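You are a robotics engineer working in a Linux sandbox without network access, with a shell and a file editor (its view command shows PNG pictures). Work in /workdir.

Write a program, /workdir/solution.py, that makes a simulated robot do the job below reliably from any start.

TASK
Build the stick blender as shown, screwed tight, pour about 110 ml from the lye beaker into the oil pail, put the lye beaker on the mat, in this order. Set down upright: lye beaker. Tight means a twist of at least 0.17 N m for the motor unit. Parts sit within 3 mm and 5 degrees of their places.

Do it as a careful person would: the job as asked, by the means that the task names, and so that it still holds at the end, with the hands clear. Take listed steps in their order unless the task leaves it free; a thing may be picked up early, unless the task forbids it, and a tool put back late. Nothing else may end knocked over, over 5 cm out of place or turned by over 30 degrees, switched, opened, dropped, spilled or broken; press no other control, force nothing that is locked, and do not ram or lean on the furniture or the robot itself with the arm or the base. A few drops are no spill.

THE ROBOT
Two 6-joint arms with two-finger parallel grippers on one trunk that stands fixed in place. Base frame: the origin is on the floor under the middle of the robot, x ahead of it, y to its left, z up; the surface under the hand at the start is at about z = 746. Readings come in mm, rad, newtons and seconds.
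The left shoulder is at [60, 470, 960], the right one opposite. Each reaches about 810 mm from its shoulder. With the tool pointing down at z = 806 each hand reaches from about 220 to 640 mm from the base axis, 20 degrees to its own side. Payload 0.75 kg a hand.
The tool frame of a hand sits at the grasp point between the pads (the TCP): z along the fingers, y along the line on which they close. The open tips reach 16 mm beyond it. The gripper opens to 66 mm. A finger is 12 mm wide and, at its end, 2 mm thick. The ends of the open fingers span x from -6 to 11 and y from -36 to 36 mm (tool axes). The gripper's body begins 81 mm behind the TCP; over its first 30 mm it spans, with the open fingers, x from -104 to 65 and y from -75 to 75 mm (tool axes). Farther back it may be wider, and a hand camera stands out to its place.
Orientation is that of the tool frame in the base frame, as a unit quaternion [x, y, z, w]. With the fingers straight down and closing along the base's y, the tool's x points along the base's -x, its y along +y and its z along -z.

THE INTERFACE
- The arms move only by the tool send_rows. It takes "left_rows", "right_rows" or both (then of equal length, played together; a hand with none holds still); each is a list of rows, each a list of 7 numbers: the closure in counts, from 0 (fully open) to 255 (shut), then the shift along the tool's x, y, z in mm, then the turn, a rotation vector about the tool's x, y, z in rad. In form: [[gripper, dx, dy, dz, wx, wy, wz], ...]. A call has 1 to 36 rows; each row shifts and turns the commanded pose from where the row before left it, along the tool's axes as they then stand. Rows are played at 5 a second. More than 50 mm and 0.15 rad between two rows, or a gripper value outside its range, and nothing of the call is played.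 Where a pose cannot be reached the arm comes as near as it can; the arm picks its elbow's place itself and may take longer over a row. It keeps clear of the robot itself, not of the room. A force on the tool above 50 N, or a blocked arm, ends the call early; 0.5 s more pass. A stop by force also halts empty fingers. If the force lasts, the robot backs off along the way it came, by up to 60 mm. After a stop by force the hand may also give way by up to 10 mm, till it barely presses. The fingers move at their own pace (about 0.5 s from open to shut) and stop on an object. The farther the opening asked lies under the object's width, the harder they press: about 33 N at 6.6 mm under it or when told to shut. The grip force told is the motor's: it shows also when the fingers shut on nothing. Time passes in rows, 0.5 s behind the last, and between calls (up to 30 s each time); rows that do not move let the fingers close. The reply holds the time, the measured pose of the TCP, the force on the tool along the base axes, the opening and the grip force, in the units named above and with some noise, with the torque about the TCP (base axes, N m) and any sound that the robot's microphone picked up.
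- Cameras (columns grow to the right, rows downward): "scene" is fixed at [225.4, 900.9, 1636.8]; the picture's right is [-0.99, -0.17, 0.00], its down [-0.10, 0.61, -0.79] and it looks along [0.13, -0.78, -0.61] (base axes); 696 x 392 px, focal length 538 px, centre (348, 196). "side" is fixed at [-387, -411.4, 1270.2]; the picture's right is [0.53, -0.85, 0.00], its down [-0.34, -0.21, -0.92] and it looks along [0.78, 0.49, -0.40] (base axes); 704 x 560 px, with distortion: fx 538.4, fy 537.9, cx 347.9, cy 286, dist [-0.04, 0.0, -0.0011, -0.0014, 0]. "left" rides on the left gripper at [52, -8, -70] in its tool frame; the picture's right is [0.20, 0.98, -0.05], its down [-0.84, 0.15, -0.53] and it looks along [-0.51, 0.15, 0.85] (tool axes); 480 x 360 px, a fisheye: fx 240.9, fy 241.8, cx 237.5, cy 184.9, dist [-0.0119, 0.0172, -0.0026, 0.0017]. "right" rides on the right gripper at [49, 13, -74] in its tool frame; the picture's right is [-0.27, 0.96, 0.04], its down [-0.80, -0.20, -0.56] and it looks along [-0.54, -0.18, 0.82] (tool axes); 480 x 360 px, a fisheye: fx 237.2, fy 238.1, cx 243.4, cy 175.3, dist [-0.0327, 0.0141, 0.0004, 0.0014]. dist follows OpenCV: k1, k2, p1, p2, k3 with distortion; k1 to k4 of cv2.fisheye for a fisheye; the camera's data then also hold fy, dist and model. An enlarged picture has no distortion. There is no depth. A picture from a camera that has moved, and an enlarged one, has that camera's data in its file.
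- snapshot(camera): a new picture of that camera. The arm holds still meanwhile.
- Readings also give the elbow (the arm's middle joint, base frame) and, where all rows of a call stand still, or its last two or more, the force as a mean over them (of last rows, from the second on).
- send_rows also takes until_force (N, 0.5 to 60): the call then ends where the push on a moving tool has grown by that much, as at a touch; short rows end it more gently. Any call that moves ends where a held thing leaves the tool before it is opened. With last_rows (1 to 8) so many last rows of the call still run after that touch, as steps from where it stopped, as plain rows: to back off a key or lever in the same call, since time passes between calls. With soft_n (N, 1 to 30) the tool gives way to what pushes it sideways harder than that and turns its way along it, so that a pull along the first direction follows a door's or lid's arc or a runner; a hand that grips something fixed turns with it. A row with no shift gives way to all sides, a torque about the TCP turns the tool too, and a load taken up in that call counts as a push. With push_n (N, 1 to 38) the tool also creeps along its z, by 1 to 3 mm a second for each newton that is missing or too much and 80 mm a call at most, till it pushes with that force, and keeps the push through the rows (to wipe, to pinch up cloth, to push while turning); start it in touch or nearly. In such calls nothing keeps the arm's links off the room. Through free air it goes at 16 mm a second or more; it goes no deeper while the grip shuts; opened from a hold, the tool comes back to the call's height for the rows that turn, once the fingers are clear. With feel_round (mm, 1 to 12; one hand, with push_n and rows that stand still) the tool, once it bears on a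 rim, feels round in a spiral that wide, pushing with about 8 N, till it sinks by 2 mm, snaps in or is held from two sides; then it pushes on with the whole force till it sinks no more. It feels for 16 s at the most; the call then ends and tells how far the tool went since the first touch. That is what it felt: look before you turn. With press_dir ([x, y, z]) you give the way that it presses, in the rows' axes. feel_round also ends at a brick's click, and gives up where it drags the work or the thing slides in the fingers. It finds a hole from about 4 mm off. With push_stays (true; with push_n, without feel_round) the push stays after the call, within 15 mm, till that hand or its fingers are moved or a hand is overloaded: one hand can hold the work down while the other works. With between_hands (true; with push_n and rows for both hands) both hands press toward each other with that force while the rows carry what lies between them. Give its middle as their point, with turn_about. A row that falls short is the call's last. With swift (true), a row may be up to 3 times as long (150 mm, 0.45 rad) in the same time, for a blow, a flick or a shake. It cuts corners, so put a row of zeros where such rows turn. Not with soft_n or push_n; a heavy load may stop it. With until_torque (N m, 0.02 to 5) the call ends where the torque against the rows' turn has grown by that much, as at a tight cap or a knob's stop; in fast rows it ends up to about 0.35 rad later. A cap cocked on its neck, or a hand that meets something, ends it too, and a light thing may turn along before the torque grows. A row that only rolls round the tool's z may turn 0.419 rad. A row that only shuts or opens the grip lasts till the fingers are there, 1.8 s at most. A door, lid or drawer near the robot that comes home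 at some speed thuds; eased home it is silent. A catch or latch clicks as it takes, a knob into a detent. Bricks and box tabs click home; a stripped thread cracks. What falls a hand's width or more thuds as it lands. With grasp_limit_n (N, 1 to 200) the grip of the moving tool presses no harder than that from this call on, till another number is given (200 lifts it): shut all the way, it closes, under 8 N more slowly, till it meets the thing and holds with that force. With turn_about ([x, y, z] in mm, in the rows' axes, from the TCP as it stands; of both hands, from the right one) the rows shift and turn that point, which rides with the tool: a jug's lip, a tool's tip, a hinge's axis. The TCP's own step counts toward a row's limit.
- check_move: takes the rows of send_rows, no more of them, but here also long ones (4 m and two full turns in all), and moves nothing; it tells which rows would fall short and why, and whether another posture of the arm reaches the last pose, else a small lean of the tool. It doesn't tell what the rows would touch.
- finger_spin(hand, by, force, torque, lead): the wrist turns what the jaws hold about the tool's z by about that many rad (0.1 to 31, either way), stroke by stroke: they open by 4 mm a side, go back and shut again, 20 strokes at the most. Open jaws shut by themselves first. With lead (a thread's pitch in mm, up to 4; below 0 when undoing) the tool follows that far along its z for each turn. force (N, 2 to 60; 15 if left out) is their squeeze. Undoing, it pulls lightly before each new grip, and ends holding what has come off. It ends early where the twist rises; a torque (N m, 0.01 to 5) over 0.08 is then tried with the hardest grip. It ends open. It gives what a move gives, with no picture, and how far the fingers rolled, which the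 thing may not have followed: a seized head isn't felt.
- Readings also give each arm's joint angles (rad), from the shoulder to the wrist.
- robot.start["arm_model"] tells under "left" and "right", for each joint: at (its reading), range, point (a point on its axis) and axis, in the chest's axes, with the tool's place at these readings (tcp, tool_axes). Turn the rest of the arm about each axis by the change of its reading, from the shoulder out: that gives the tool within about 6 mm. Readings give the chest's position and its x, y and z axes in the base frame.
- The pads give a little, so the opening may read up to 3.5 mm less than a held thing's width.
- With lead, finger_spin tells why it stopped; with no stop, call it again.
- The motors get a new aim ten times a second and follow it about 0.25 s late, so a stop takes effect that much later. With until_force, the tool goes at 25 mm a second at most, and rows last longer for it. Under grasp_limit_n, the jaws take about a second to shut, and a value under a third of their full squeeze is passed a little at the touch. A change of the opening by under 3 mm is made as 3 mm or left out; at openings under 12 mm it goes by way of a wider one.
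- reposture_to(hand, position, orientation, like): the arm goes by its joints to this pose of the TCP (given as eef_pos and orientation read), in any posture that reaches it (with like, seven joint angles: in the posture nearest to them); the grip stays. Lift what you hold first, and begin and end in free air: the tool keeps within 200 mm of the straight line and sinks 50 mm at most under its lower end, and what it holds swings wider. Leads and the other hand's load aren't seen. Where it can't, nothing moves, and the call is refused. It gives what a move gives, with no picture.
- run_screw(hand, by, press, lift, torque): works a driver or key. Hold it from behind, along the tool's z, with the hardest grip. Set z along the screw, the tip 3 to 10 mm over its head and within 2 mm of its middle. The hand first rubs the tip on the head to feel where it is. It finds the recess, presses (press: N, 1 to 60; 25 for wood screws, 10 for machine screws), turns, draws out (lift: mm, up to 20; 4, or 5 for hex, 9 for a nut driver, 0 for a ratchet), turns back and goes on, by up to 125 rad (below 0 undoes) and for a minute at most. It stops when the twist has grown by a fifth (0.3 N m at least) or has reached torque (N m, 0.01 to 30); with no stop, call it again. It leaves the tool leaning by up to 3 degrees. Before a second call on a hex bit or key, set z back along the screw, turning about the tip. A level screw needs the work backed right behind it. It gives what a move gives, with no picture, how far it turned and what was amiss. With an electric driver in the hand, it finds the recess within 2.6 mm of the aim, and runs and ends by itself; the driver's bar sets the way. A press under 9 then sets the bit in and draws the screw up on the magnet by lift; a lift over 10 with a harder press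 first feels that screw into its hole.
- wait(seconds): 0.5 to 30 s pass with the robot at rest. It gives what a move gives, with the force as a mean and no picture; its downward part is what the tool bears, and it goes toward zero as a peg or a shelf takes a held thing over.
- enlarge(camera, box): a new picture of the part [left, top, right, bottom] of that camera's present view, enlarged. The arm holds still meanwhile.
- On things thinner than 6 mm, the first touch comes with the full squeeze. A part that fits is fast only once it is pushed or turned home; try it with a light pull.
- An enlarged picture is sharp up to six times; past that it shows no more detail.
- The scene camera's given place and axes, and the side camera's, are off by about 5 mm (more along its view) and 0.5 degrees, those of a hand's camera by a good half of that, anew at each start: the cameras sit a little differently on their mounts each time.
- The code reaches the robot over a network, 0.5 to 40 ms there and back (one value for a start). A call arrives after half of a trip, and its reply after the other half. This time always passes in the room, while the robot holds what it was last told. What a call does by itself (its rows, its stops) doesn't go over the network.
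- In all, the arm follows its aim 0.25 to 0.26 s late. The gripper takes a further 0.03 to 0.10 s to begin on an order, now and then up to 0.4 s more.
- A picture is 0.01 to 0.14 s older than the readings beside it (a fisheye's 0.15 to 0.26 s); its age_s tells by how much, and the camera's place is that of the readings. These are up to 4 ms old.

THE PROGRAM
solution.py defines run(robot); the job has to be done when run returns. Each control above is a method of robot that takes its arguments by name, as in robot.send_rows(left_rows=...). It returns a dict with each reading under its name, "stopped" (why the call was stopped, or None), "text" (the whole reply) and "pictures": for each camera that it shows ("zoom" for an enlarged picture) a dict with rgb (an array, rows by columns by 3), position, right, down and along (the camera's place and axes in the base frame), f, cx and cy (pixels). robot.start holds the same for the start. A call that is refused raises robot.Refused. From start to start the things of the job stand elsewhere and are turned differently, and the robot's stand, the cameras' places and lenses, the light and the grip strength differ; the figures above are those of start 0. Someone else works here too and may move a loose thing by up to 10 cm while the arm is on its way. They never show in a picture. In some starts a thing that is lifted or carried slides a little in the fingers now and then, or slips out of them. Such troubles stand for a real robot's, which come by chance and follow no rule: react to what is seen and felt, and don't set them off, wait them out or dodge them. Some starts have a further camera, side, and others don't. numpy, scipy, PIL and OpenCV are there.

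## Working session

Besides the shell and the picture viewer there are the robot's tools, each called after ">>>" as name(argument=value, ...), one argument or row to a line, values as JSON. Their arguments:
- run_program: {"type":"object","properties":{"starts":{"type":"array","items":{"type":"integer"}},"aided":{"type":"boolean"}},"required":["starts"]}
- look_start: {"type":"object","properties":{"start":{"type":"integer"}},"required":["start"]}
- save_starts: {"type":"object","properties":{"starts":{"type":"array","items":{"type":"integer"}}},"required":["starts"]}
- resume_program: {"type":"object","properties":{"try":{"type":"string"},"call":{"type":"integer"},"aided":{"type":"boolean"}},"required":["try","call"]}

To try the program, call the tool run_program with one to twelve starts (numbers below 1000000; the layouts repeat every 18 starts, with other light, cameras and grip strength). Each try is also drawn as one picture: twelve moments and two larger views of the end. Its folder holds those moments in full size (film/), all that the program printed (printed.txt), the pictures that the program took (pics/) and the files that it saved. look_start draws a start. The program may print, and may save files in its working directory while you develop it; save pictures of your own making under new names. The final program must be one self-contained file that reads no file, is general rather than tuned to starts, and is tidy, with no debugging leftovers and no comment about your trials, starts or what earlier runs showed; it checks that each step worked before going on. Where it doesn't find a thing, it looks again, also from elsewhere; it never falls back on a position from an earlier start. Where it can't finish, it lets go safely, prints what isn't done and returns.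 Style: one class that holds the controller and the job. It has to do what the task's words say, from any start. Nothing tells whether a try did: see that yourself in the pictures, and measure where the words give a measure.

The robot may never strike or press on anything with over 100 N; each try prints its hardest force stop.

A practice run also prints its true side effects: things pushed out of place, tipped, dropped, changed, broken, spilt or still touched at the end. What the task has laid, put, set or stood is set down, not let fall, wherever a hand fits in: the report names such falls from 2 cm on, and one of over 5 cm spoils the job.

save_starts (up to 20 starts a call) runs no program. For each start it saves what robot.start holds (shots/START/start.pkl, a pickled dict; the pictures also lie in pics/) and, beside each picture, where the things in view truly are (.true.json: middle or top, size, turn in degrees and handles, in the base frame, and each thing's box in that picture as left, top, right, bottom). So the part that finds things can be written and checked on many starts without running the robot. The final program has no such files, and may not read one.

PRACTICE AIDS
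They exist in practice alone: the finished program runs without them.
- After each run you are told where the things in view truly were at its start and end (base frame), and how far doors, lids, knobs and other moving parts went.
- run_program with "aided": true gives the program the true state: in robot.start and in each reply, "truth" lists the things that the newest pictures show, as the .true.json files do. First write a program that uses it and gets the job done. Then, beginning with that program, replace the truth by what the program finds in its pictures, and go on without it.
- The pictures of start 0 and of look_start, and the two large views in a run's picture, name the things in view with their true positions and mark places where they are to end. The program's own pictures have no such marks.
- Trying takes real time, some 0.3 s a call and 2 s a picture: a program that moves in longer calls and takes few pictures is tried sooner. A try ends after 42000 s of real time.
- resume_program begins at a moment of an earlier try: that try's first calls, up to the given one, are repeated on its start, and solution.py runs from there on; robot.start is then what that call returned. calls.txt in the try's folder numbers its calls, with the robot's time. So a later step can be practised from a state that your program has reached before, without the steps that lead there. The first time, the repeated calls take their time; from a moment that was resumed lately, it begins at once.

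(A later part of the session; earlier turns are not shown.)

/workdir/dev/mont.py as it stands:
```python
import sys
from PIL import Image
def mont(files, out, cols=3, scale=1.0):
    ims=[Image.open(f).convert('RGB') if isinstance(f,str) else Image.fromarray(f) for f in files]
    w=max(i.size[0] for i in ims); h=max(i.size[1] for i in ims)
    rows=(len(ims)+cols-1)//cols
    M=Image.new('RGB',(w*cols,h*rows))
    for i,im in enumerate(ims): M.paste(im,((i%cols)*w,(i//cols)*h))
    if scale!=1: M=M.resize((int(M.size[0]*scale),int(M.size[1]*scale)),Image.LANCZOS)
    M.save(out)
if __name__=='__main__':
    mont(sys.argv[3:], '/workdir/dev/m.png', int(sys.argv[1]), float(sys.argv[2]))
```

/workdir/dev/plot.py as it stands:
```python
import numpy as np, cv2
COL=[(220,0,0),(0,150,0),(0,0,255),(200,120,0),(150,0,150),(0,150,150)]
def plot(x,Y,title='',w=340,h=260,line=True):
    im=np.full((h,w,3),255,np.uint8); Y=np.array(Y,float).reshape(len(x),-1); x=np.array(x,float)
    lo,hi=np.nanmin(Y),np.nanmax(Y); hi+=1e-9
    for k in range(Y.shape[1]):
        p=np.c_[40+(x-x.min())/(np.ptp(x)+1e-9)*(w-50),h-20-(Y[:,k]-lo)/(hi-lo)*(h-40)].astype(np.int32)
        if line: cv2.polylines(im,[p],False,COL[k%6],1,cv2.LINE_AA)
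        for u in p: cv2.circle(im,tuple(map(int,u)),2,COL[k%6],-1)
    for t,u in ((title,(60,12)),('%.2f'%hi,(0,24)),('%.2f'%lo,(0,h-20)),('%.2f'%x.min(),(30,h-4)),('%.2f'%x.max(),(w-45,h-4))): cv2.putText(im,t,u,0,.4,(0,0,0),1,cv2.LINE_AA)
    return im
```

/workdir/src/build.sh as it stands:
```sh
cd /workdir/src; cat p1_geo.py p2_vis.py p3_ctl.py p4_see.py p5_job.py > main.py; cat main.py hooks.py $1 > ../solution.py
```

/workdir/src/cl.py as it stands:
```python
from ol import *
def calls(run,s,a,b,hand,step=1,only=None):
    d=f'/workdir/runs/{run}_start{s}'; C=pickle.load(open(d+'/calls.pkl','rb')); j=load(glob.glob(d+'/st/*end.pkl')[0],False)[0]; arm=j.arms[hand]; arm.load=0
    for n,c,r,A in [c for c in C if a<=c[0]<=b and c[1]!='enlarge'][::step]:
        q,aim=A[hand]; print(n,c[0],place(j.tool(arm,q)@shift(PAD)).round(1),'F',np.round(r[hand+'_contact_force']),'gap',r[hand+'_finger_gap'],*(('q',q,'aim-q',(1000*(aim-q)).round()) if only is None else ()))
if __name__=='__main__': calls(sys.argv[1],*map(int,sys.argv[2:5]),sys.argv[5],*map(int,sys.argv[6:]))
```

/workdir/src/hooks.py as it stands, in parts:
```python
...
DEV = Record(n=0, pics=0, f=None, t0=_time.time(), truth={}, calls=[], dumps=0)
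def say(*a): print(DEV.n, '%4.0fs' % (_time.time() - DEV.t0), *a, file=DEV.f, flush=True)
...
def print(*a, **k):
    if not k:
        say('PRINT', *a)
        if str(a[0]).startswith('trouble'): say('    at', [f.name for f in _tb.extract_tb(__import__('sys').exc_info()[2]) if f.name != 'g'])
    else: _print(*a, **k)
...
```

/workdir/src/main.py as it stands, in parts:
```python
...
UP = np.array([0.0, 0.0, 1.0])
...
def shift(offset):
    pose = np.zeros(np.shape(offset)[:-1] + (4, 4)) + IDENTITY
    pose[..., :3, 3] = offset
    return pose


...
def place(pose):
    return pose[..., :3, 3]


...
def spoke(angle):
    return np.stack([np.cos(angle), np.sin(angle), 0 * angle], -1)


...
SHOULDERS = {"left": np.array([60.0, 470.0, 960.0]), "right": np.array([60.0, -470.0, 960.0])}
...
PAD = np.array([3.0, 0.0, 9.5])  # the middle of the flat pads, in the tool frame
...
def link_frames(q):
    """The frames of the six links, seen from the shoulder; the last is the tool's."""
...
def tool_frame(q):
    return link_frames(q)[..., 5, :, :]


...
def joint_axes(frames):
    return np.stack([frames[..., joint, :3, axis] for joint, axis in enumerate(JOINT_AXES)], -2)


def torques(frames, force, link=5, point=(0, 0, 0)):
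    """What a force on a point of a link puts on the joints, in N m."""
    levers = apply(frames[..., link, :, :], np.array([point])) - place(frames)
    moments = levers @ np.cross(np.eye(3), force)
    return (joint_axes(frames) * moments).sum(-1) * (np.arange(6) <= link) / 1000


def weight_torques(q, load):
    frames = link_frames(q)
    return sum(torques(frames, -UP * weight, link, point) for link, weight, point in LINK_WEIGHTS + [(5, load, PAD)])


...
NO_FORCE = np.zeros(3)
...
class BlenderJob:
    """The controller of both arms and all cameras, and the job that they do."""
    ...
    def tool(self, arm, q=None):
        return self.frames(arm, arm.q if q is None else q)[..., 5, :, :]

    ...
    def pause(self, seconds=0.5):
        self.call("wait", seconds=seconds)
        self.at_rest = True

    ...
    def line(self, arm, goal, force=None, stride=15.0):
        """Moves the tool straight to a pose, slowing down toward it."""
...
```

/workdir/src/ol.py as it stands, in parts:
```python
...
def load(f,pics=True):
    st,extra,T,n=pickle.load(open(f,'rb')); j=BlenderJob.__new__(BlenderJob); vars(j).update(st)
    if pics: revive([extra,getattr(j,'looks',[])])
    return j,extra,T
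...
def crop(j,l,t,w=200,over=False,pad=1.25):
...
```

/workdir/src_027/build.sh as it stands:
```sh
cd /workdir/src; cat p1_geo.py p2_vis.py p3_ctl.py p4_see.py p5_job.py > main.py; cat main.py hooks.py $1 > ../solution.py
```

```bash
cd /workdir/src && ls ../runs | tail -2; grep -n -B3 -A3 'stopped' ../runs/028_start31/log.txt | cut -c1-200 | head -24; cat ../runs/029_start31/log.txt | cut -c1-220 | head -8; cat > t.py <<'E'
from ol import *
def go(run,s,a,b,hand):
    d=f'/workdir/runs/{run}_start{s}'; C=pickle.load(open(d+'/calls.pkl','rb')); j=load(glob.glob(d+'/st/*end.pkl')[0],False)[0]; arm=j.arms[hand]; arm.load=0; last=None
    for n,c,r,A in [c for c in C if a<=c[0]<=b and c[1]!='enlarge']:
        q,aim=A[hand]; fr=link_frames(q)
        tau=torques(fr,np.array(r[hand+'_contact_force']))+joint_axes(fr)@r[hand+'_ft_torque']
        print(n,c[0],'t',r['t'],'gap %.0f'%r[hand+'_finger_gap'],place(j.tool(arm,q)@shift(PAD)).round(),'q',q,'aim-q',(1000*(aim-q)).round(),'tau',tau[[1,2,4]].round(1),'F',np.round(r[hand+'_contact_force']))
go(*sys.argv[1:2],*map(int,sys.argv[2:5]),sys.argv[5])
E
python t.py 029 31 0 999 right
```

```text
028_start33
029_start31
47-377  507s   presence motor 0.61/0.65 n=3 057
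48-387  515s   presence motor 0.65/0.65 n=3 058
49-387  515s   still_in_place motor [577.9  47.2  25.9] tilt 90.0 | true-est [-0.9 -0.2  0.1] tilt 90 yaw 167.0 
50:398  526s    !! send_rows stopped in row 3 (right hand): the force on the tool passed its limit at 50 N (the readings are from after the stop); the commanded pose is now the measured one ['stopped 
51:398  526s PRINT trouble: the right arm was stopped: stopped in row 3 (right hand): the force on the tool passed its limit at 50 N (the readings are from after the stop); the commanded pose is now t
52-398  526s     at ['attempt', 'mount', 'set_on', 'travel', 'go', 'follow', 'play']
53-398  526s tidy_up =========== 059_tidy_up.pkl
54-399  527s PRINT trouble: the motor cannot be set down
400    2s    !! send_rows stopped in row 6 (right hand): the force on the tool passed its limit at 50 N (the readings are from after the stop); the commanded pose is now the measured one ['stopped in row 6 (right hand): 
400    2s   File "solution.py", line 680, in line
    self.follow(arm, self.path_through(arm, poses_between(start, goal, 1 - np.array(left) / length)), force)
    ~~~~~~~~~~~^^^^^^^^^^^^^^^^^^^^^^^^^^^^^^^^^^^^^^^^^^^^^^^^^^^^^^^^^^^^^^^^^^^^^^^^^^^^^^^^^^^^^^^^^^^^^
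  File "solution.py", line 658, in follow
    self.play(arm, aims + aims[-1:])
    ~~~~~~~~~^^^^^^^^^^^^^^^^^^^^^^^
  File "solution.py", line 639, in play
399 w t 483.4 gap 51 [571.  35.  30.] q [ 0.72  1.14  0.86 -2.58 -0.46 -1.2 ] aim-q [-1.  0. -0.  1.  0.  2.] tau [ 0.2 -0.4  0.5] F [ 2.  2. -1.]
400 s t 485.0 gap 51 [563.  26.  29.] q [ 0.72  1.09  0.95 -2.56 -0.43 -1.24] aim-q [  -3. -339.  371.  234.   90. -232.] tau [ 2.3  4.5 -2.5] F [-15. -12.   2.]
```

```bash
cd /workdir/src && python t.py 028 31 388 399 right; cat > t2.py <<'E'
from ol import *
# largest weight torque at which the shoulder has been seen to rise
out=[]
for f in sorted(glob.glob('/workdir/runs/02[5-8]_start*/calls.pkl')):
    C=pickle.load(open(f,'rb'))
    for h in SHOULDERS:
        last=None; best=(0,)
        for c in C:
            if len(c)<4 or c[1]!='send_rows': continue
            q,aim=c[3][h]; g=c[2][h+'_finger_gap']; gf=c[2][h+'_gripper_force']
            load=3.5*(46<g<60 and gf>22 and place(tool_frame(q))[2]<-120)
            if last is not None and q[1]<last[1]-.03:
                W=weight_torques(last,load)[1]; best=max(best,(round(W,1),load,round(1000*(aim-q)[1])))
            last=q
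        if best[0]>8.6: print(f.split('/')[3],h,best)
E
python t2.py
```

```text
388 s t 471.0 gap 66 [578.  41.  25.] q [ 0.72  1.18  0.82 -2.54 -0.41 -1.28] aim-q [ -2. -11.  -4.   8.  -1.  -5.] tau [-0.3  2.7 -2. ] F [-16. -13.   6.]
389 s t 472.2 gap 66 [577.  43.  27.] q [ 0.72  1.17  0.83 -2.52 -0.41 -1.3 ] aim-q [ -2. -55.  -2. -16.   3.  15.] tau [ 2.7 -1.5  1.9] F [ 18.  14. -10.]
390 s t 473.3 gap 66 [577.  42.  27.] q [ 0.72  1.17  0.83 -2.51 -0.41 -1.31] aim-q [ -2. -54.  -4. -13.   2.  14.] tau [ 3.1 -1.3  1.7] F [ 17.  14. -10.]
391 s t 474.5 gap 66 [576.  41.  27.] q [ 0.72  1.17  0.84 -2.53 -0.4  -1.3 ] aim-q [ -3. -48. -14.  -3.  -8.  11.] tau [4.3 0.2 1.4] F [ 13.   8. -10.]
392 s t 475.4 gap 60 [575.  40.  26.] q [ 0.72  1.17  0.84 -2.53 -0.41 -1.29] aim-q [ -2. -48. -14.  -1.  -3.   6.] tau [3.6 0.8 0.5] F [ 6.  5. -8.]
393 s t 476.2 gap 54 [575.  41.  27.] q [ 0.72  1.17  0.85 -2.51 -0.4  -1.32] aim-q [ -3. -48. -17. -24.  -8.  27.] tau [ 2.7 -1.6  1.9] F [ 18.  14. -10.]
394 s t 477.1 gap 51 [575.  41.  27.] q [ 0.72  1.16  0.85 -2.51 -0.4  -1.32] aim-q [ -3. -47. -19. -24.  -8.  27.] tau [-0.  -1.6  1.3] F [ 8.  7. -3.]
395 s t 478.1 gap 51 [575.  41.  27.] q [ 0.72  1.16  0.85 -2.51 -0.4  -1.32] aim-q [ -3. -47. -19. -24.  -8.  27.] tau [ 0.1 -1.9  1.6] F [10.  8. -4.]
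396 w t 479.1 gap 51 [575.  41.  27.] q [ 0.72  1.16  0.85 -2.51 -0.4  -1.32] aim-q [ -3. -47. -19. -24.  -8.  27.] tau [-0.2 -2.   1.5] F [ 9.  8. -4.]
397 s t 481.2 gap 51 [569.  35.  28.] q [ 0.72  1.14  0.86 -2.6  -0.46 -1.2 ] aim-q [  -3. -127.   -9.   -7.   -4.   -1.] tau [11.   0.8  2.9] F [ 26.  22. -26.]
398 s t 482.4 gap 51 [571.  35.  30.] q [ 0.72  1.14  0.86 -2.58 -0.46 -1.2 ] aim-q [-186. -389. -165.  885.  140.  370.] tau [ 1.1 -0.1  0.6] F [ 4.  2. -3.]
399 w t 483.4 gap 51 [571.  35.  30.] q [ 0.72  1.14  0.86 -2.58 -0.46 -1.2 ] aim-q [-0. -0. -0.  1.  0.  2.] tau [ 0.8 -0.1  0.3] F [ 2.  3. -2.]
027_start19 left (np.float64(8.7), 0.0, -51)
027_start32 right (np.float64(9.4), 0.0, -39)
028_start19 left (np.float64(8.8), np.float64(3.5), -47)
028_start19 right (np.float64(9.1), np.float64(3.5), -49)
028_start23 right (np.float64(8.8), 0.0, -21)
028_start24 left (np.float64(9.5), 0.0, -36)
028_start24 right (np.float64(9.2), 0.0, -52)
028_start26 left (np.float64(8.8), np.float64(3.5), -41)
028_start26 right (np.float64(9.0), 0.0, -27)
028_start31 right (np.float64(9.1), 0.0, -50)
028_start33 left (np.float64(9.2), 0.0, -71)
```

```bash
cd /workdir/src && cat > x1.py <<'E'
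def _exp(self, first):
    arm = self.arms['right']; self.pause(); arm.aim = arm.q; arm.aim_known = True; arm.bias[:] = 0
    def rep(s):
        r = DEV.calls[-1][2]; fr = link_frames(arm.q); tau = torques(fr, np.array(r['right_contact_force'])) + joint_axes(fr) @ r['right_ft_torque']
        say(s, place(self.tool(arm)).round(), 'W0 %.1f W %.1f' % (weight_torques(arm.q, 0)[1], weight_torques(arm.q, 3.5)[1]), 'tau', tau[1:3].round(1), 'aim-q', (1000 * (arm.aim - arm.q))[1:3].round(), 'F %.0f' % norm(r['right_contact_force']))
    T = shift(-2 * UP) @ self.tool(arm); out = spoke(arm.q[0])
    for d in (-20, -40, -60, -80, -110):
        arm.load = 0; self.line(arm, shift(d * out) @ T, NO_FORCE, 4); rep('dragged %d' % d)
        arm.load = 3.5
        for h in (15, 35):
            self.line(arm, shift(d * out + h * UP) @ T, NO_FORCE, 4); rep('   up %d' % h)
        self.line(arm, shift(d * out) @ T, NO_FORCE, 4)
BlenderJob.run = _exp
E
sh build.sh x1.py
```

```text
(no output)
```

>>> resume_program(
  try="028_start31",
  call=398,
  aided=true,
)

```text
start 31: the program ran to its end; ended at 490 s after 4 calls; force stops 2, the hardest at 50 N; side effects: sb motor is still touched; picture: runs/030_start31/film.png
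truly, at the start (base frame, mm): beater rod middle [546.0, 289.0, 807.0], turned 113.0 degrees; blender shaft middle [454.0, 259.0, 804.0], turned -55.0 degrees; drive coupling middle [347.0, 21.0, 746.0], turned -26.0 degrees; motor unit middle [565.0, -9.0, 763.0], turned -103.0 degrees; battery pack middle [276.0, 49.0, 760.0], turned 70.0 degrees; lye beaker middle [286.0, -332.0, 784.0], turned -173.0 degrees; oil pail middle [380.0, -131.0, 784.0], turned -8.0 degrees; mat top [427.0, -317.0, 740.0], turned -95.0 degrees
truly, at the end (base frame, mm): blender shaft middle [436.0, 34.0, 819.0], turned 158.0 degrees; drive coupling middle [435.0, 34.0, 901.0], turned -14.0 degrees; motor unit middle [557.0, 24.0, 763.0], turned 136.0 degrees; battery pack middle [276.0, 49.0, 760.0], turned 70.0 degrees; lye beaker middle [286.0, -332.0, 784.0], turned -173.0 degrees; oil pail middle [380.0, -131.0, 784.0], turned -8.0 degrees; leaflet middle [728.0, 34.0, 861.0], turned -103.0 degrees
```

```bash
cd /workdir/runs && cat 030_start31/log.txt | cut -c1-160 | head -30
```

```text
400    3s dragged -20 [553.  13.  32.] W0 9.2 W 11.6 tau [ 6.3 -1. ] aim-q [-56.   0.] F 31
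401    6s    up 15 [552.  11.  31.] W0 9.2 W 11.6 tau [10.1 -1.8] aim-q [-93.   0.] F 49
402    8s    !! send_rows stopped in row 10 (right hand): the force on the tool passed its limit at 50 N (the readings are from after the stop); the commanded p
402    8s   File "solution.py", line 680, in line
    self.follow(arm, self.path_through(arm, poses_between(start, goal, 1 - np.array(left) / length)), force)
    ~~~~~~~~~~~^^^^^^^^^^^^^^^^^^^^^^^^^^^^^^^^^^^^^^^^^^^^^^^^^^^^^^^^^^^^^^^^^^^^^^^^^^^^^^^^^^^^^^^^^^^^^
  File "solution.py", line 658, in follow
    self.play(arm, aims + aims[-1:])
    ~~~~~~~~~^^^^^^^^^^^^^^^^^^^^^^^
  File "solution.py", line 639, in play
    raise RuntimeError(f"the {arm.name} arm was stopped: {reply['stopped']}")
RuntimeError: the right arm was stopped: stopped in row 10 (right hand): the force on the tool passed its limit at 50 N (the readings are from after the stop); 

402    8s end cpu 0
```

```bash
cd /workdir/src && cat > t2.py <<'E'
from ol import *
for f in sorted(glob.glob('/workdir/runs/02[7-8]_start*/calls.pkl')):
    C=pickle.load(open(f,'rb'))
    for h in SHOULDERS:
        last=None; R=[]; E=[]
        for c in C:
            if len(c)<4 or c[1]!='send_rows': continue
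            q,aim=c[3][h]; r=c[2]; g=r[h+'_finger_gap']; gf=r[h+'_gripper_force']; fr=link_frames(q)
            tau=torques(fr,np.array(r[h+'_contact_force']))+joint_axes(fr)@r[h+'_ft_torque']
            if last is not None and abs(q[1]-last[1])>.02:
                row=(np.sign(last[1]-q[1]),weight_torques(q,0)[1],-torques(fr,UP)[1],tau[1],1000*(aim-q)[1])
                if 46<g<60 and gf>22: R.append(row)
                elif g>65: E.append(row)
            last=q
        E=np.array(E); s=''
        for w in (1,-1):
            e=E[E[:,0]==w]; s+=' %s tau=%s'%('up' if w>0 else 'dn',np.polyfit(e[:,1],e[:,3],1))
        print(f.split('/')[3],h,s,'|',*[np.array(r).round(1) for r in R[:3]])
E
python t2.py | sed 's/  */ /g'
```

```text
027_start19 left up tau=[ 0.06 -0.35] dn tau=[-0.36 2.33] |
027_start19 right up tau=[ 0.26 -1.02] dn tau=[ 0.06 -0.32] |
027_start23 left up tau=[0.33 0.39] dn tau=[-0.21 0.73] | [ 1. 7.1 0.4 4.5 -53.6] [ 1. 5.9 0.4 4.5 -53.1] [-1. 8.2 0.5 1.8 -6.8]
027_start23 right up tau=[ 0.47 -1.35] dn tau=[ 0.22 -1.19] |
027_start26 left up tau=[-0.13 0.02] dn tau=[ 0.31 -0.03] |/workdir/src/t2.py:17: RankWarning: Polyfit may be poorly conditioned
  e=E[E[:,0]==w]; s+=' %s tau=%s'%('up' if w>0 else 'dn',np.polyfit(e[:,1],e[:,3],1))
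/workdir/src/t2.py:17: RankWarning: Polyfit may be poorly conditioned
  e=E[E[:,0]==w]; s+=' %s tau=%s'%('up' if w>0 else 'dn',np.polyfit(e[:,1],e[:,3],1))
Traceback (most recent call last):
  File "/workdir/src/t2.py", line 17, in <module>
    e=E[E[:,0]==w]; s+=' %s tau=%s'%('up' if w>0 else 'dn',np.polyfit(e[:,1],e[:,3],1))
                                                           ~~~~~~~~~~^^^^^^^^^^^^^^^^^
TypeError: expected non-empty vector for x
```

```bash
cd /workdir/src && cat > t2.py <<'E'
from ol import *
for f in sorted(glob.glob('/workdir/runs/02[7-8]_start*/calls.pkl')):
    C=pickle.load(open(f,'rb'))
    for h in SHOULDERS:
        last=None; R=[]; E=[]
        for c in C:
            if len(c)<4 or c[1]!='send_rows': continue
            q,aim=c[3][h]; r=c[2]; g=r[h+'_finger_gap']; gf=r[h+'_gripper_force']; fr=link_frames(q)
            tau=torques(fr,np.array(r[h+'_contact_force']))+joint_axes(fr)@r[h+'_ft_torque']
            if last is not None and q[1]<last[1]-.02:
                W=weight_torques(q,0)[1]; row=(W,-10*torques(fr,UP)[1],W+tau[1],1000*(aim-q)[1])
                if 46<g<60 and gf>22: R.append(row)
                elif g>65: E.append(row)
            last=q
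        E=np.array(E); e=E[E[:,0]>7.5]
        if len(e)>3: print(f.split('/')[3],h,len(e),'empty',np.median(e,0).round(1),'max tot %.1f'%e[:,2].max(),'|',*[np.array(r).round(1) for r in R[:2]])
E
python t2.py | sed 's/  */ /g'
```

```text
028_start19 left 7 empty [ 8.2 6. 6.6 -13.9] max tot 10.3 | [ 3.3 2.4 5.6 -35.1] [ 1.6 2.8 4.1 -28.2]
028_start31 right 4 empty [ 8.6 6.1 10.5 -43.8] max tot 12.6 | [ 9.5 7. 20.5 -126.9]
```

```bash
cd /workdir/src && sed -i 's/q\[1\]<last\[1\]-.02/q[1]<last[1]-.004 and (aim-q)[1]*1000<-3.7*weight_torques(q,0)[1]/; s/E\[:,0\]>7.5/E[:,0]>6/' t2.py && python t2.py | sed 's/  */ /g'
```

```text
028_start19 left 11 empty [ 6.9 5.7 10. -46.2] max tot 11.4 | [ 3.3 2.4 5.6 -35.1] [ 1.6 2.8 4.1 -28.2]
028_start19 right 6 empty [ 7.3 5. 9. -45.4] max tot 11.0 | [ 7. 5.4 10.2 -48.7] [ 6.4 5.5 9.9 -48.1]
028_start24 left 7 empty [ 7.9 5.6 10.1 -48.9] max tot 10.5 | [ 6.1 3.6 9.7 -41.7] [ 4.7 3.8 7.8 -30. ]
028_start24 right 32 empty [ 7.1 5.8 9.7 -43.8] max tot 12.4 |
028_start26 left 8 empty [ 6.2 3.9 8.4 -38.1] max tot 10.1 | [ 4.1 3. 8.2 -42.2] [ 2.5 3.2 5.8 -35.8]
028_start31 left 4 empty [ 6.9 5.1 9.3 -41.7] max tot 9.6 |
028_start31 right 7 empty [ 8.6 6.5 11.3 -45.1] max tot 13.8 | [ 9.5 7. 20.5 -126.9]
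```

```bash
cd /workdir && ls runs/030_start31/film | tail -4; rm -f dev/m.png; python - <<'E'
from PIL import Image
im=Image.open('/workdir/runs/030_start31/film.png'); print(im.size); w,h=im.size
im.crop((0,int(h*0.55),w,h)).save('/workdir/dev/m.png')
E
```

```text
08_490s.png
09_490s.png
10_490s.png
11_490s.png
(1280, 1000)
```

View /workdir/dev/m.png

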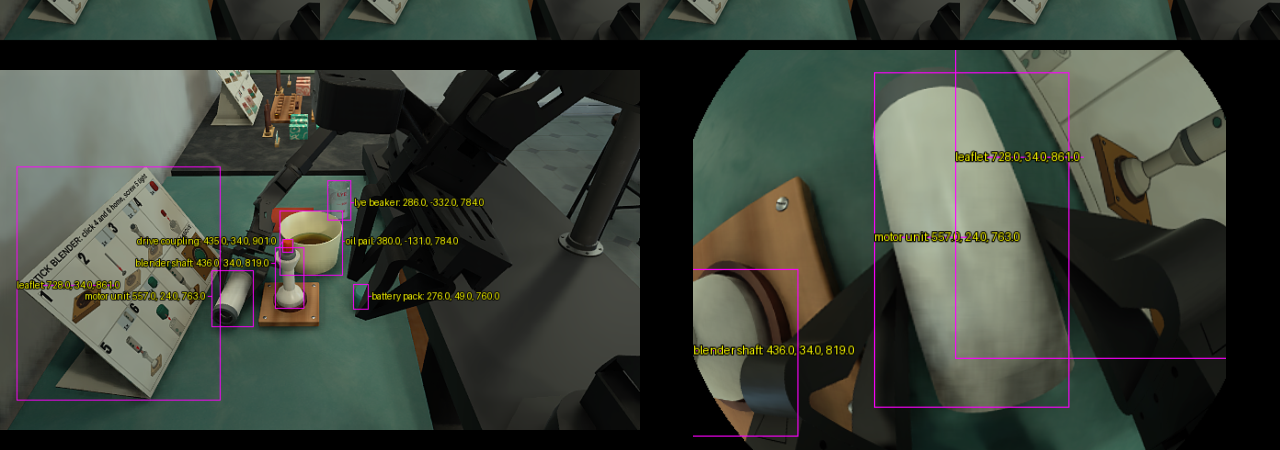

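```bash
cd /workdir/src && cat > x1.py <<'E'
def _exp(self, first):
    arm = self.arms['right']; self.pause(); arm.aim = arm.q; arm.aim_known = True; arm.bias[:] = 0
    def rep(s):
        r = DEV.calls[-1][2]; fr = link_frames(arm.q); tau = torques(fr, np.array(r['right_contact_force'])) + joint_axes(fr) @ r['right_ft_torque']
        say(s, place(self.tool(arm)).round(), 'W0 %.1f W %.1f' % (weight_torques(arm.q, 0)[1], weight_torques(arm.q, 3.5)[1]), 'tau', tau[1:3].round(1), 'aim-q', (1000 * (arm.aim - arm.q))[1:3].round(), 'F %.0f' % norm(r['right_contact_force']))
    T = shift(-2 * UP) @ self.tool(arm); out = spoke(np.array(1.45))
    for d in (-40, -60, -80, -100, -120, -140, -170):
      try:
        arm.load = 0; self.line(arm, shift(d * out) @ T, NO_FORCE, 4); rep('dragged %d' % d)
        arm.load = 3.5
        for h in (12, 20):
            self.line(arm, shift(d * out + h * UP) @ T, NO_FORCE, 4); rep('   up %d' % h)
        self.line(arm, shift(d * out) @ T, NO_FORCE, 4)
      except RuntimeError: say('stop')
BlenderJob.run = _exp
E
sh build.sh x1.py
```

```text
(no output)
```

>>> resume_program(
  try="028_start31",
  call=398,
  aided=true,
)

```text
start 31: the program ran to its end; ended at 540 s after 29 calls; force stops 1, the hardest at 50 N; side effects: sb motor is still touched; picture: runs/031_start31/film.png
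truly, at the start (base frame, mm): beater rod middle [546.0, 289.0, 807.0], turned 113.0 degrees; blender shaft middle [454.0, 259.0, 804.0], turned -55.0 degrees; drive coupling middle [347.0, 21.0, 746.0], turned -26.0 degrees; motor unit middle [565.0, -9.0, 763.0], turned -103.0 degrees; battery pack middle [276.0, 49.0, 760.0], turned 70.0 degrees; lye beaker middle [286.0, -332.0, 784.0], turned -173.0 degrees; oil pail middle [380.0, -131.0, 784.0], turned -8.0 degrees; mat top [427.0, -317.0, 740.0], turned -95.0 degrees
truly, at the end (base frame, mm): blender shaft middle [436.0, 34.0, 819.0], turned 158.0 degrees; drive coupling middle [435.0, 34.0, 901.0], turned -14.0 degrees; motor unit middle [559.0, -124.0, 777.0], turned -175.0 degrees; battery pack middle [276.0, 49.0, 760.0], turned 70.0 degrees; lye beaker middle [286.0, -332.0, 784.0], turned -173.0 degrees; oil pail middle [376.0, -132.0, 784.0], turned -10.0 degrees; leaflet middle [728.0, 34.0, 861.0], turned -103.0 degrees
```

```bash
cd /workdir/runs && cat 031_start31/log.txt | cut -c1-120 | head -30
```

```text
400    4s dragged -40 [562. -12.  32.] W0 9.0 W 11.4 tau [ 6.6 -0.7] aim-q [-55.   1.] F 30
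401    6s    up 12 [561. -14.  31.] W0 9.0 W 11.4 tau [10.3 -0.2] aim-q [-86.  -1.] F 40
402    8s    up 20 [558. -15.  32.] W0 9.0 W 11.4 tau [11.8  0. ] aim-q [-96.   1.] F 44
404   12s dragged -60 [559. -32.  32.] W0 8.8 W 11.1 tau [7.3 0.2] aim-q [-52.  -3.] F 26
405   14s    up 12 [558. -34.  32.] W0 8.8 W 11.1 tau [10.6 -0.2] aim-q [-85.   0.] F 39
406   16s    up 20 [556. -35.  32.] W0 8.8 W 11.1 tau [10.7 -0.5] aim-q [-96.   1.] F 41
408   20s dragged -80 [558. -50.  37.] W0 8.6 W 10.9 tau [ 6.2 -0.2] aim-q [-44.  -0.] F 23
409   21s    up 12 [560. -49.  55.] W0 8.6 W 10.9 tau [7.  0.5] aim-q [-48.   0.] F 22
410   22s    up 20 [560. -49.  64.] W0 8.6 W 10.9 tau [6.3 0. ] aim-q [-47.   1.] F 22
412   28s dragged -100 [555. -71.  38.] W0 8.4 W 10.6 tau [6.8 1.3] aim-q [-40.  -4.] F 18
413   29s    up 12 [558. -70.  57.] W0 8.4 W 10.6 tau [6.1 0.3] aim-q [-41.  -2.] F 20
414   30s    up 20 [556. -71.  59.] W0 8.4 W 10.6 tau [1.9 0.7] aim-q [-2. -2.] F 4
416   35s dragged -120 [554. -91.  38.] W0 8.2 W 10.4 tau [ 5.9 -0.2] aim-q [-42.   1.] F 21
417   36s    up 12 [555. -91.  54.] W0 8.2 W 10.4 tau [6.2 1.7] aim-q [-43.  -2.] F 15
418   38s    up 20 [555. -91.  58.] W0 8.2 W 10.4 tau [ 1.3 -0.1] aim-q [-4.  0.] F 5
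420   42s dragged -140 [ 552. -111.   39.] W0 8.0 W 10.2 tau [ 5.5 -0.4] aim-q [-36.  -5.] F 20
421   44s    up 12 [ 553. -110.   57.] W0 8.0 W 10.1 tau [7.5 4.3] aim-q [-38. -15.] F 13
422   45s    up 20 [ 551. -110.   60.] W0 8.0 W 10.1 tau [ 1.1 -0.3] aim-q [-1. -2.] F 5
424   49s dragged -170 [ 548. -140.   38.] W0 7.8 W 9.8 tau [6.1 0.9] aim-q [-37.  -2.] F 17
425   51s    up 12 [ 548. -140.   54.] W0 7.7 W 9.8 tau [5.9 1.2] aim-q [-40.  -3.] F 15
426   52s    up 20 [ 550. -139.   63.] W0 7.7 W 9.8 tau [7.3 4. ] aim-q [-41. -12.] F 13
427   55s end cpu 0
```

```bash
cd /workdir/src && for s in 19 23 24 26 31; do grep -E 'click_home' ../runs/028_start$s/log.txt | sed "s/^/$s: /" | cut -c1-60; done; grep -n -E 'choose_grasp (coupling|battery)' ../runs/028_start{19,23,24,26,31}/log.txt | cut -c12-120
```

```text
19: 312  425s   click_home True 
19: 623  734s   click_home True 
23: 334  446s   click_home False 
23: 368  482s   click_home False 
24: 373  520s   click_home True 
26: 306  430s   click_home True 
31: 335  463s   click_home True 
_start19/log.txt:24:235  350s   choose_grasp coupling margin 6.0 left cost 1.14 pitch 0.90 q [-1.09  0.46  1.
_start19/log.txt:70:565  681s   choose_grasp battery margin 6.0 right cost 0.42 pitch 0.60 q [ 1.24  0.54  1.
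_start23/log.txt:24:243  355s   choose_grasp coupling margin 6.0 left cost 0.63 pitch 1.10 q [-0.85  0.6   1.
_start23/log.txt:53:386  501s   choose_grasp coupling margin -3.0 NONE
_start23/log.txt:54:386  502s   choose_grasp coupling margin -3.0 NONE
_start23/log.txt:59:387  505s   choose_grasp coupling margin -3.0 NONE
_start23/log.txt:60:387  506s   choose_grasp coupling margin -3.0 NONE
_start24/log.txt:4:92  188s   choose_grasp coupling margin 6.0 left cost 2.16 pitch 1.10 q [-0.81  0.99  0.82
_start24/log.txt:5:92  189s   choose_grasp coupling margin 6.0 left cost 2.16 pitch 1.10 q [-0.81  0.99  0.82
_start24/log.txt:11:114  224s   choose_grasp coupling margin -3.0 NONE
_start24/log.txt:16:116  230s   choose_grasp coupling margin -3.0 right cost 2.13 pitch 0.75 q [ 0.96  0.99  
_start24/log.txt:17:116  230s   choose_grasp coupling margin -3.0 right cost 2.13 pitch 0.75 q [ 0.96  0.99  
_start24/log.txt:44:300  431s   choose_grasp coupling margin 6.0 right cost 0.65 pitch 1.10 q [ 0.74  0.14  2
_start26/log.txt:24:246  373s   choose_grasp coupling margin 6.0 left cost 0.60 pitch 1.10 q [ 0.51  0.15  2.
_start26/log.txt:47:516  651s   choose_grasp battery margin 6.0 left cost 0.34 pitch 0.60 q [ 0.12  0.68  1.6
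_start26/log.txt:76:680  816s   choose_grasp battery margin 6.0 left cost 0.34 pitch 0.60 q [ 0.36  0.74  1.4
_start26/log.txt:105:831  974s   choose_grasp battery margin 6.0 left cost 0.34 pitch 0.60 q [ 0.36  0.74  1.
_start26/log.txt:134:983 1119s   choose_grasp battery margin 6.0 left cost 0.34 pitch 0.60 q [ 0.36  0.74  1.
_start26/log.txt:139:998 1130s   choose_grasp battery margin 6.0 left cost 0.34 pitch 0.60 q [ 0.37  0.71  1.
_start31/log.txt:28:279  410s   choose_grasp coupling margin 6.0 left cost 1.18 pitch 1.30 q [-1.06  0.62  1.
```

```bash
cd /workdir/src && python cl.py 028 23 323 335 left 1 0; echo; python cl.py 028 23 356 368 left 1 0;  echo; python cl.py 028 24 364 373 right 1 0; echo; python cl.py 028 19 611 623 right 1 0
```

```text
326 s [442.6  71.1 190.6] F [-2.  2. 13.] gap 19.5
327 s [442.9  71.6 189. ] F [-6.  5. 16.] gap 19.5
328 s [442.7  71.3 188.8] F [12. -9. 15.] gap 19.5
329 s [442.4  71.7 188.8] F [ 3. -1. 15.] gap 19.5
330 s [444.4  70.2 188.3] F [-15.  12.  20.] gap 19.5
331 s [443.3  72.  187.9] F [11. -7. 24.] gap 19.5
332 s [442.9  72.2 188. ] F [13. -9. 27.] gap 19.5
333 s [444.2  70.5 188. ] F [-12.  11.  14.] gap 19.5
334 s [442.9  72.  187.8] F [ 17. -12.   0.] gap 19.5
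335 s [442.9  72.1 187.8] F [ 17. -13.   1.] gap 19.5

356 s [441.2  74.3 205.3] F [ 4. -3.  5.] gap 0.0
357 s [441.4  74.  201.7] F [ 2. -3.  5.] gap 0.0
358 s [442.3  72.8 201.8] F [ 6. -6. 10.] gap 0.0
359 s [443.7  72.2 201.9] F [  9. -10.  16.] gap 0.0
360 s [444.   71.9 200.3] F [ 0. -1. 11.] gap 0.0
361 s [443.9  71.9 199.4] F [ 0. -2. 16.] gap 0.0
362 s [443.8  71.9 199. ] F [-1.  0. 18.] gap 0.0
363 s [441.8  70.1 198.7] F [ 1. -3. 22.] gap 0.0
364 s [441.5  70.2 198.6] F [-2. -1. 26.] gap 0.0
365 s [441.2  70.  198.6] F [ 1. -5. 31.] gap 0.0
366 s [441.   69.1 198.7] F [-5.  3. 30.] gap 0.0
367 s [441.3  69.3 198.6] F [ 1. -2. 21.] gap 0.0
368 s [443.9  70.3 199. ] F [ 0. -2.  5.] gap 0.0

366 s [425.   -8.6 187.8] F [-10. -11.   8.] gap 18.4
367 s [424.8  -9.5 187.5] F [2. 2. 4.] gap 18.4
368 s [424.6  -9.6 187.4] F [-7. -6.  5.] gap 18.4
369 s [425.1  -9.5 187.6] F [ 4.  5. 13.] gap 18.4
370 s [425.5  -9.9 186.5] F [ 1.  2. 15.] gap 18.4
371 s [425.4  -9.1 181.8] F [ 0. -1. 27.] gap 18.4
372 s [424.2 -10.2 181.4] F [14. 12. 12.] gap 18.4
373 s [424.6  -9.4 181.6] F [-15. -13.  -1.] gap 18.4

611 w [474.9 -14.5 270.4] F [4. 9. 9.] gap 48.2
616 s [474.9 -14.1 270.3] F [-2. -2. 11.] gap 48.2
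617 s [474.7 -14.9 270.1] F [ 5. 12. 10.] gap 48.2
618 s [474.8 -14.6 270.2] F [-4. -7. 20.] gap 48.2
619 s [475.  -14.5 270. ] F [-7. -8. 22.] gap 48.2
620 s [474.9 -14.6 270.1] F [-6. -7. 26.] gap 48.2
621 s [474.7 -14.7 269.3] F [ 1.  5. 33.] gap 48.2
622 s [474.5 -14.6 269. ] F [ 0. -1. 19.] gap 48.2
623 s [475.2 -14.2 268.8] F [ 3. 10.  9.] gap 48.2
```

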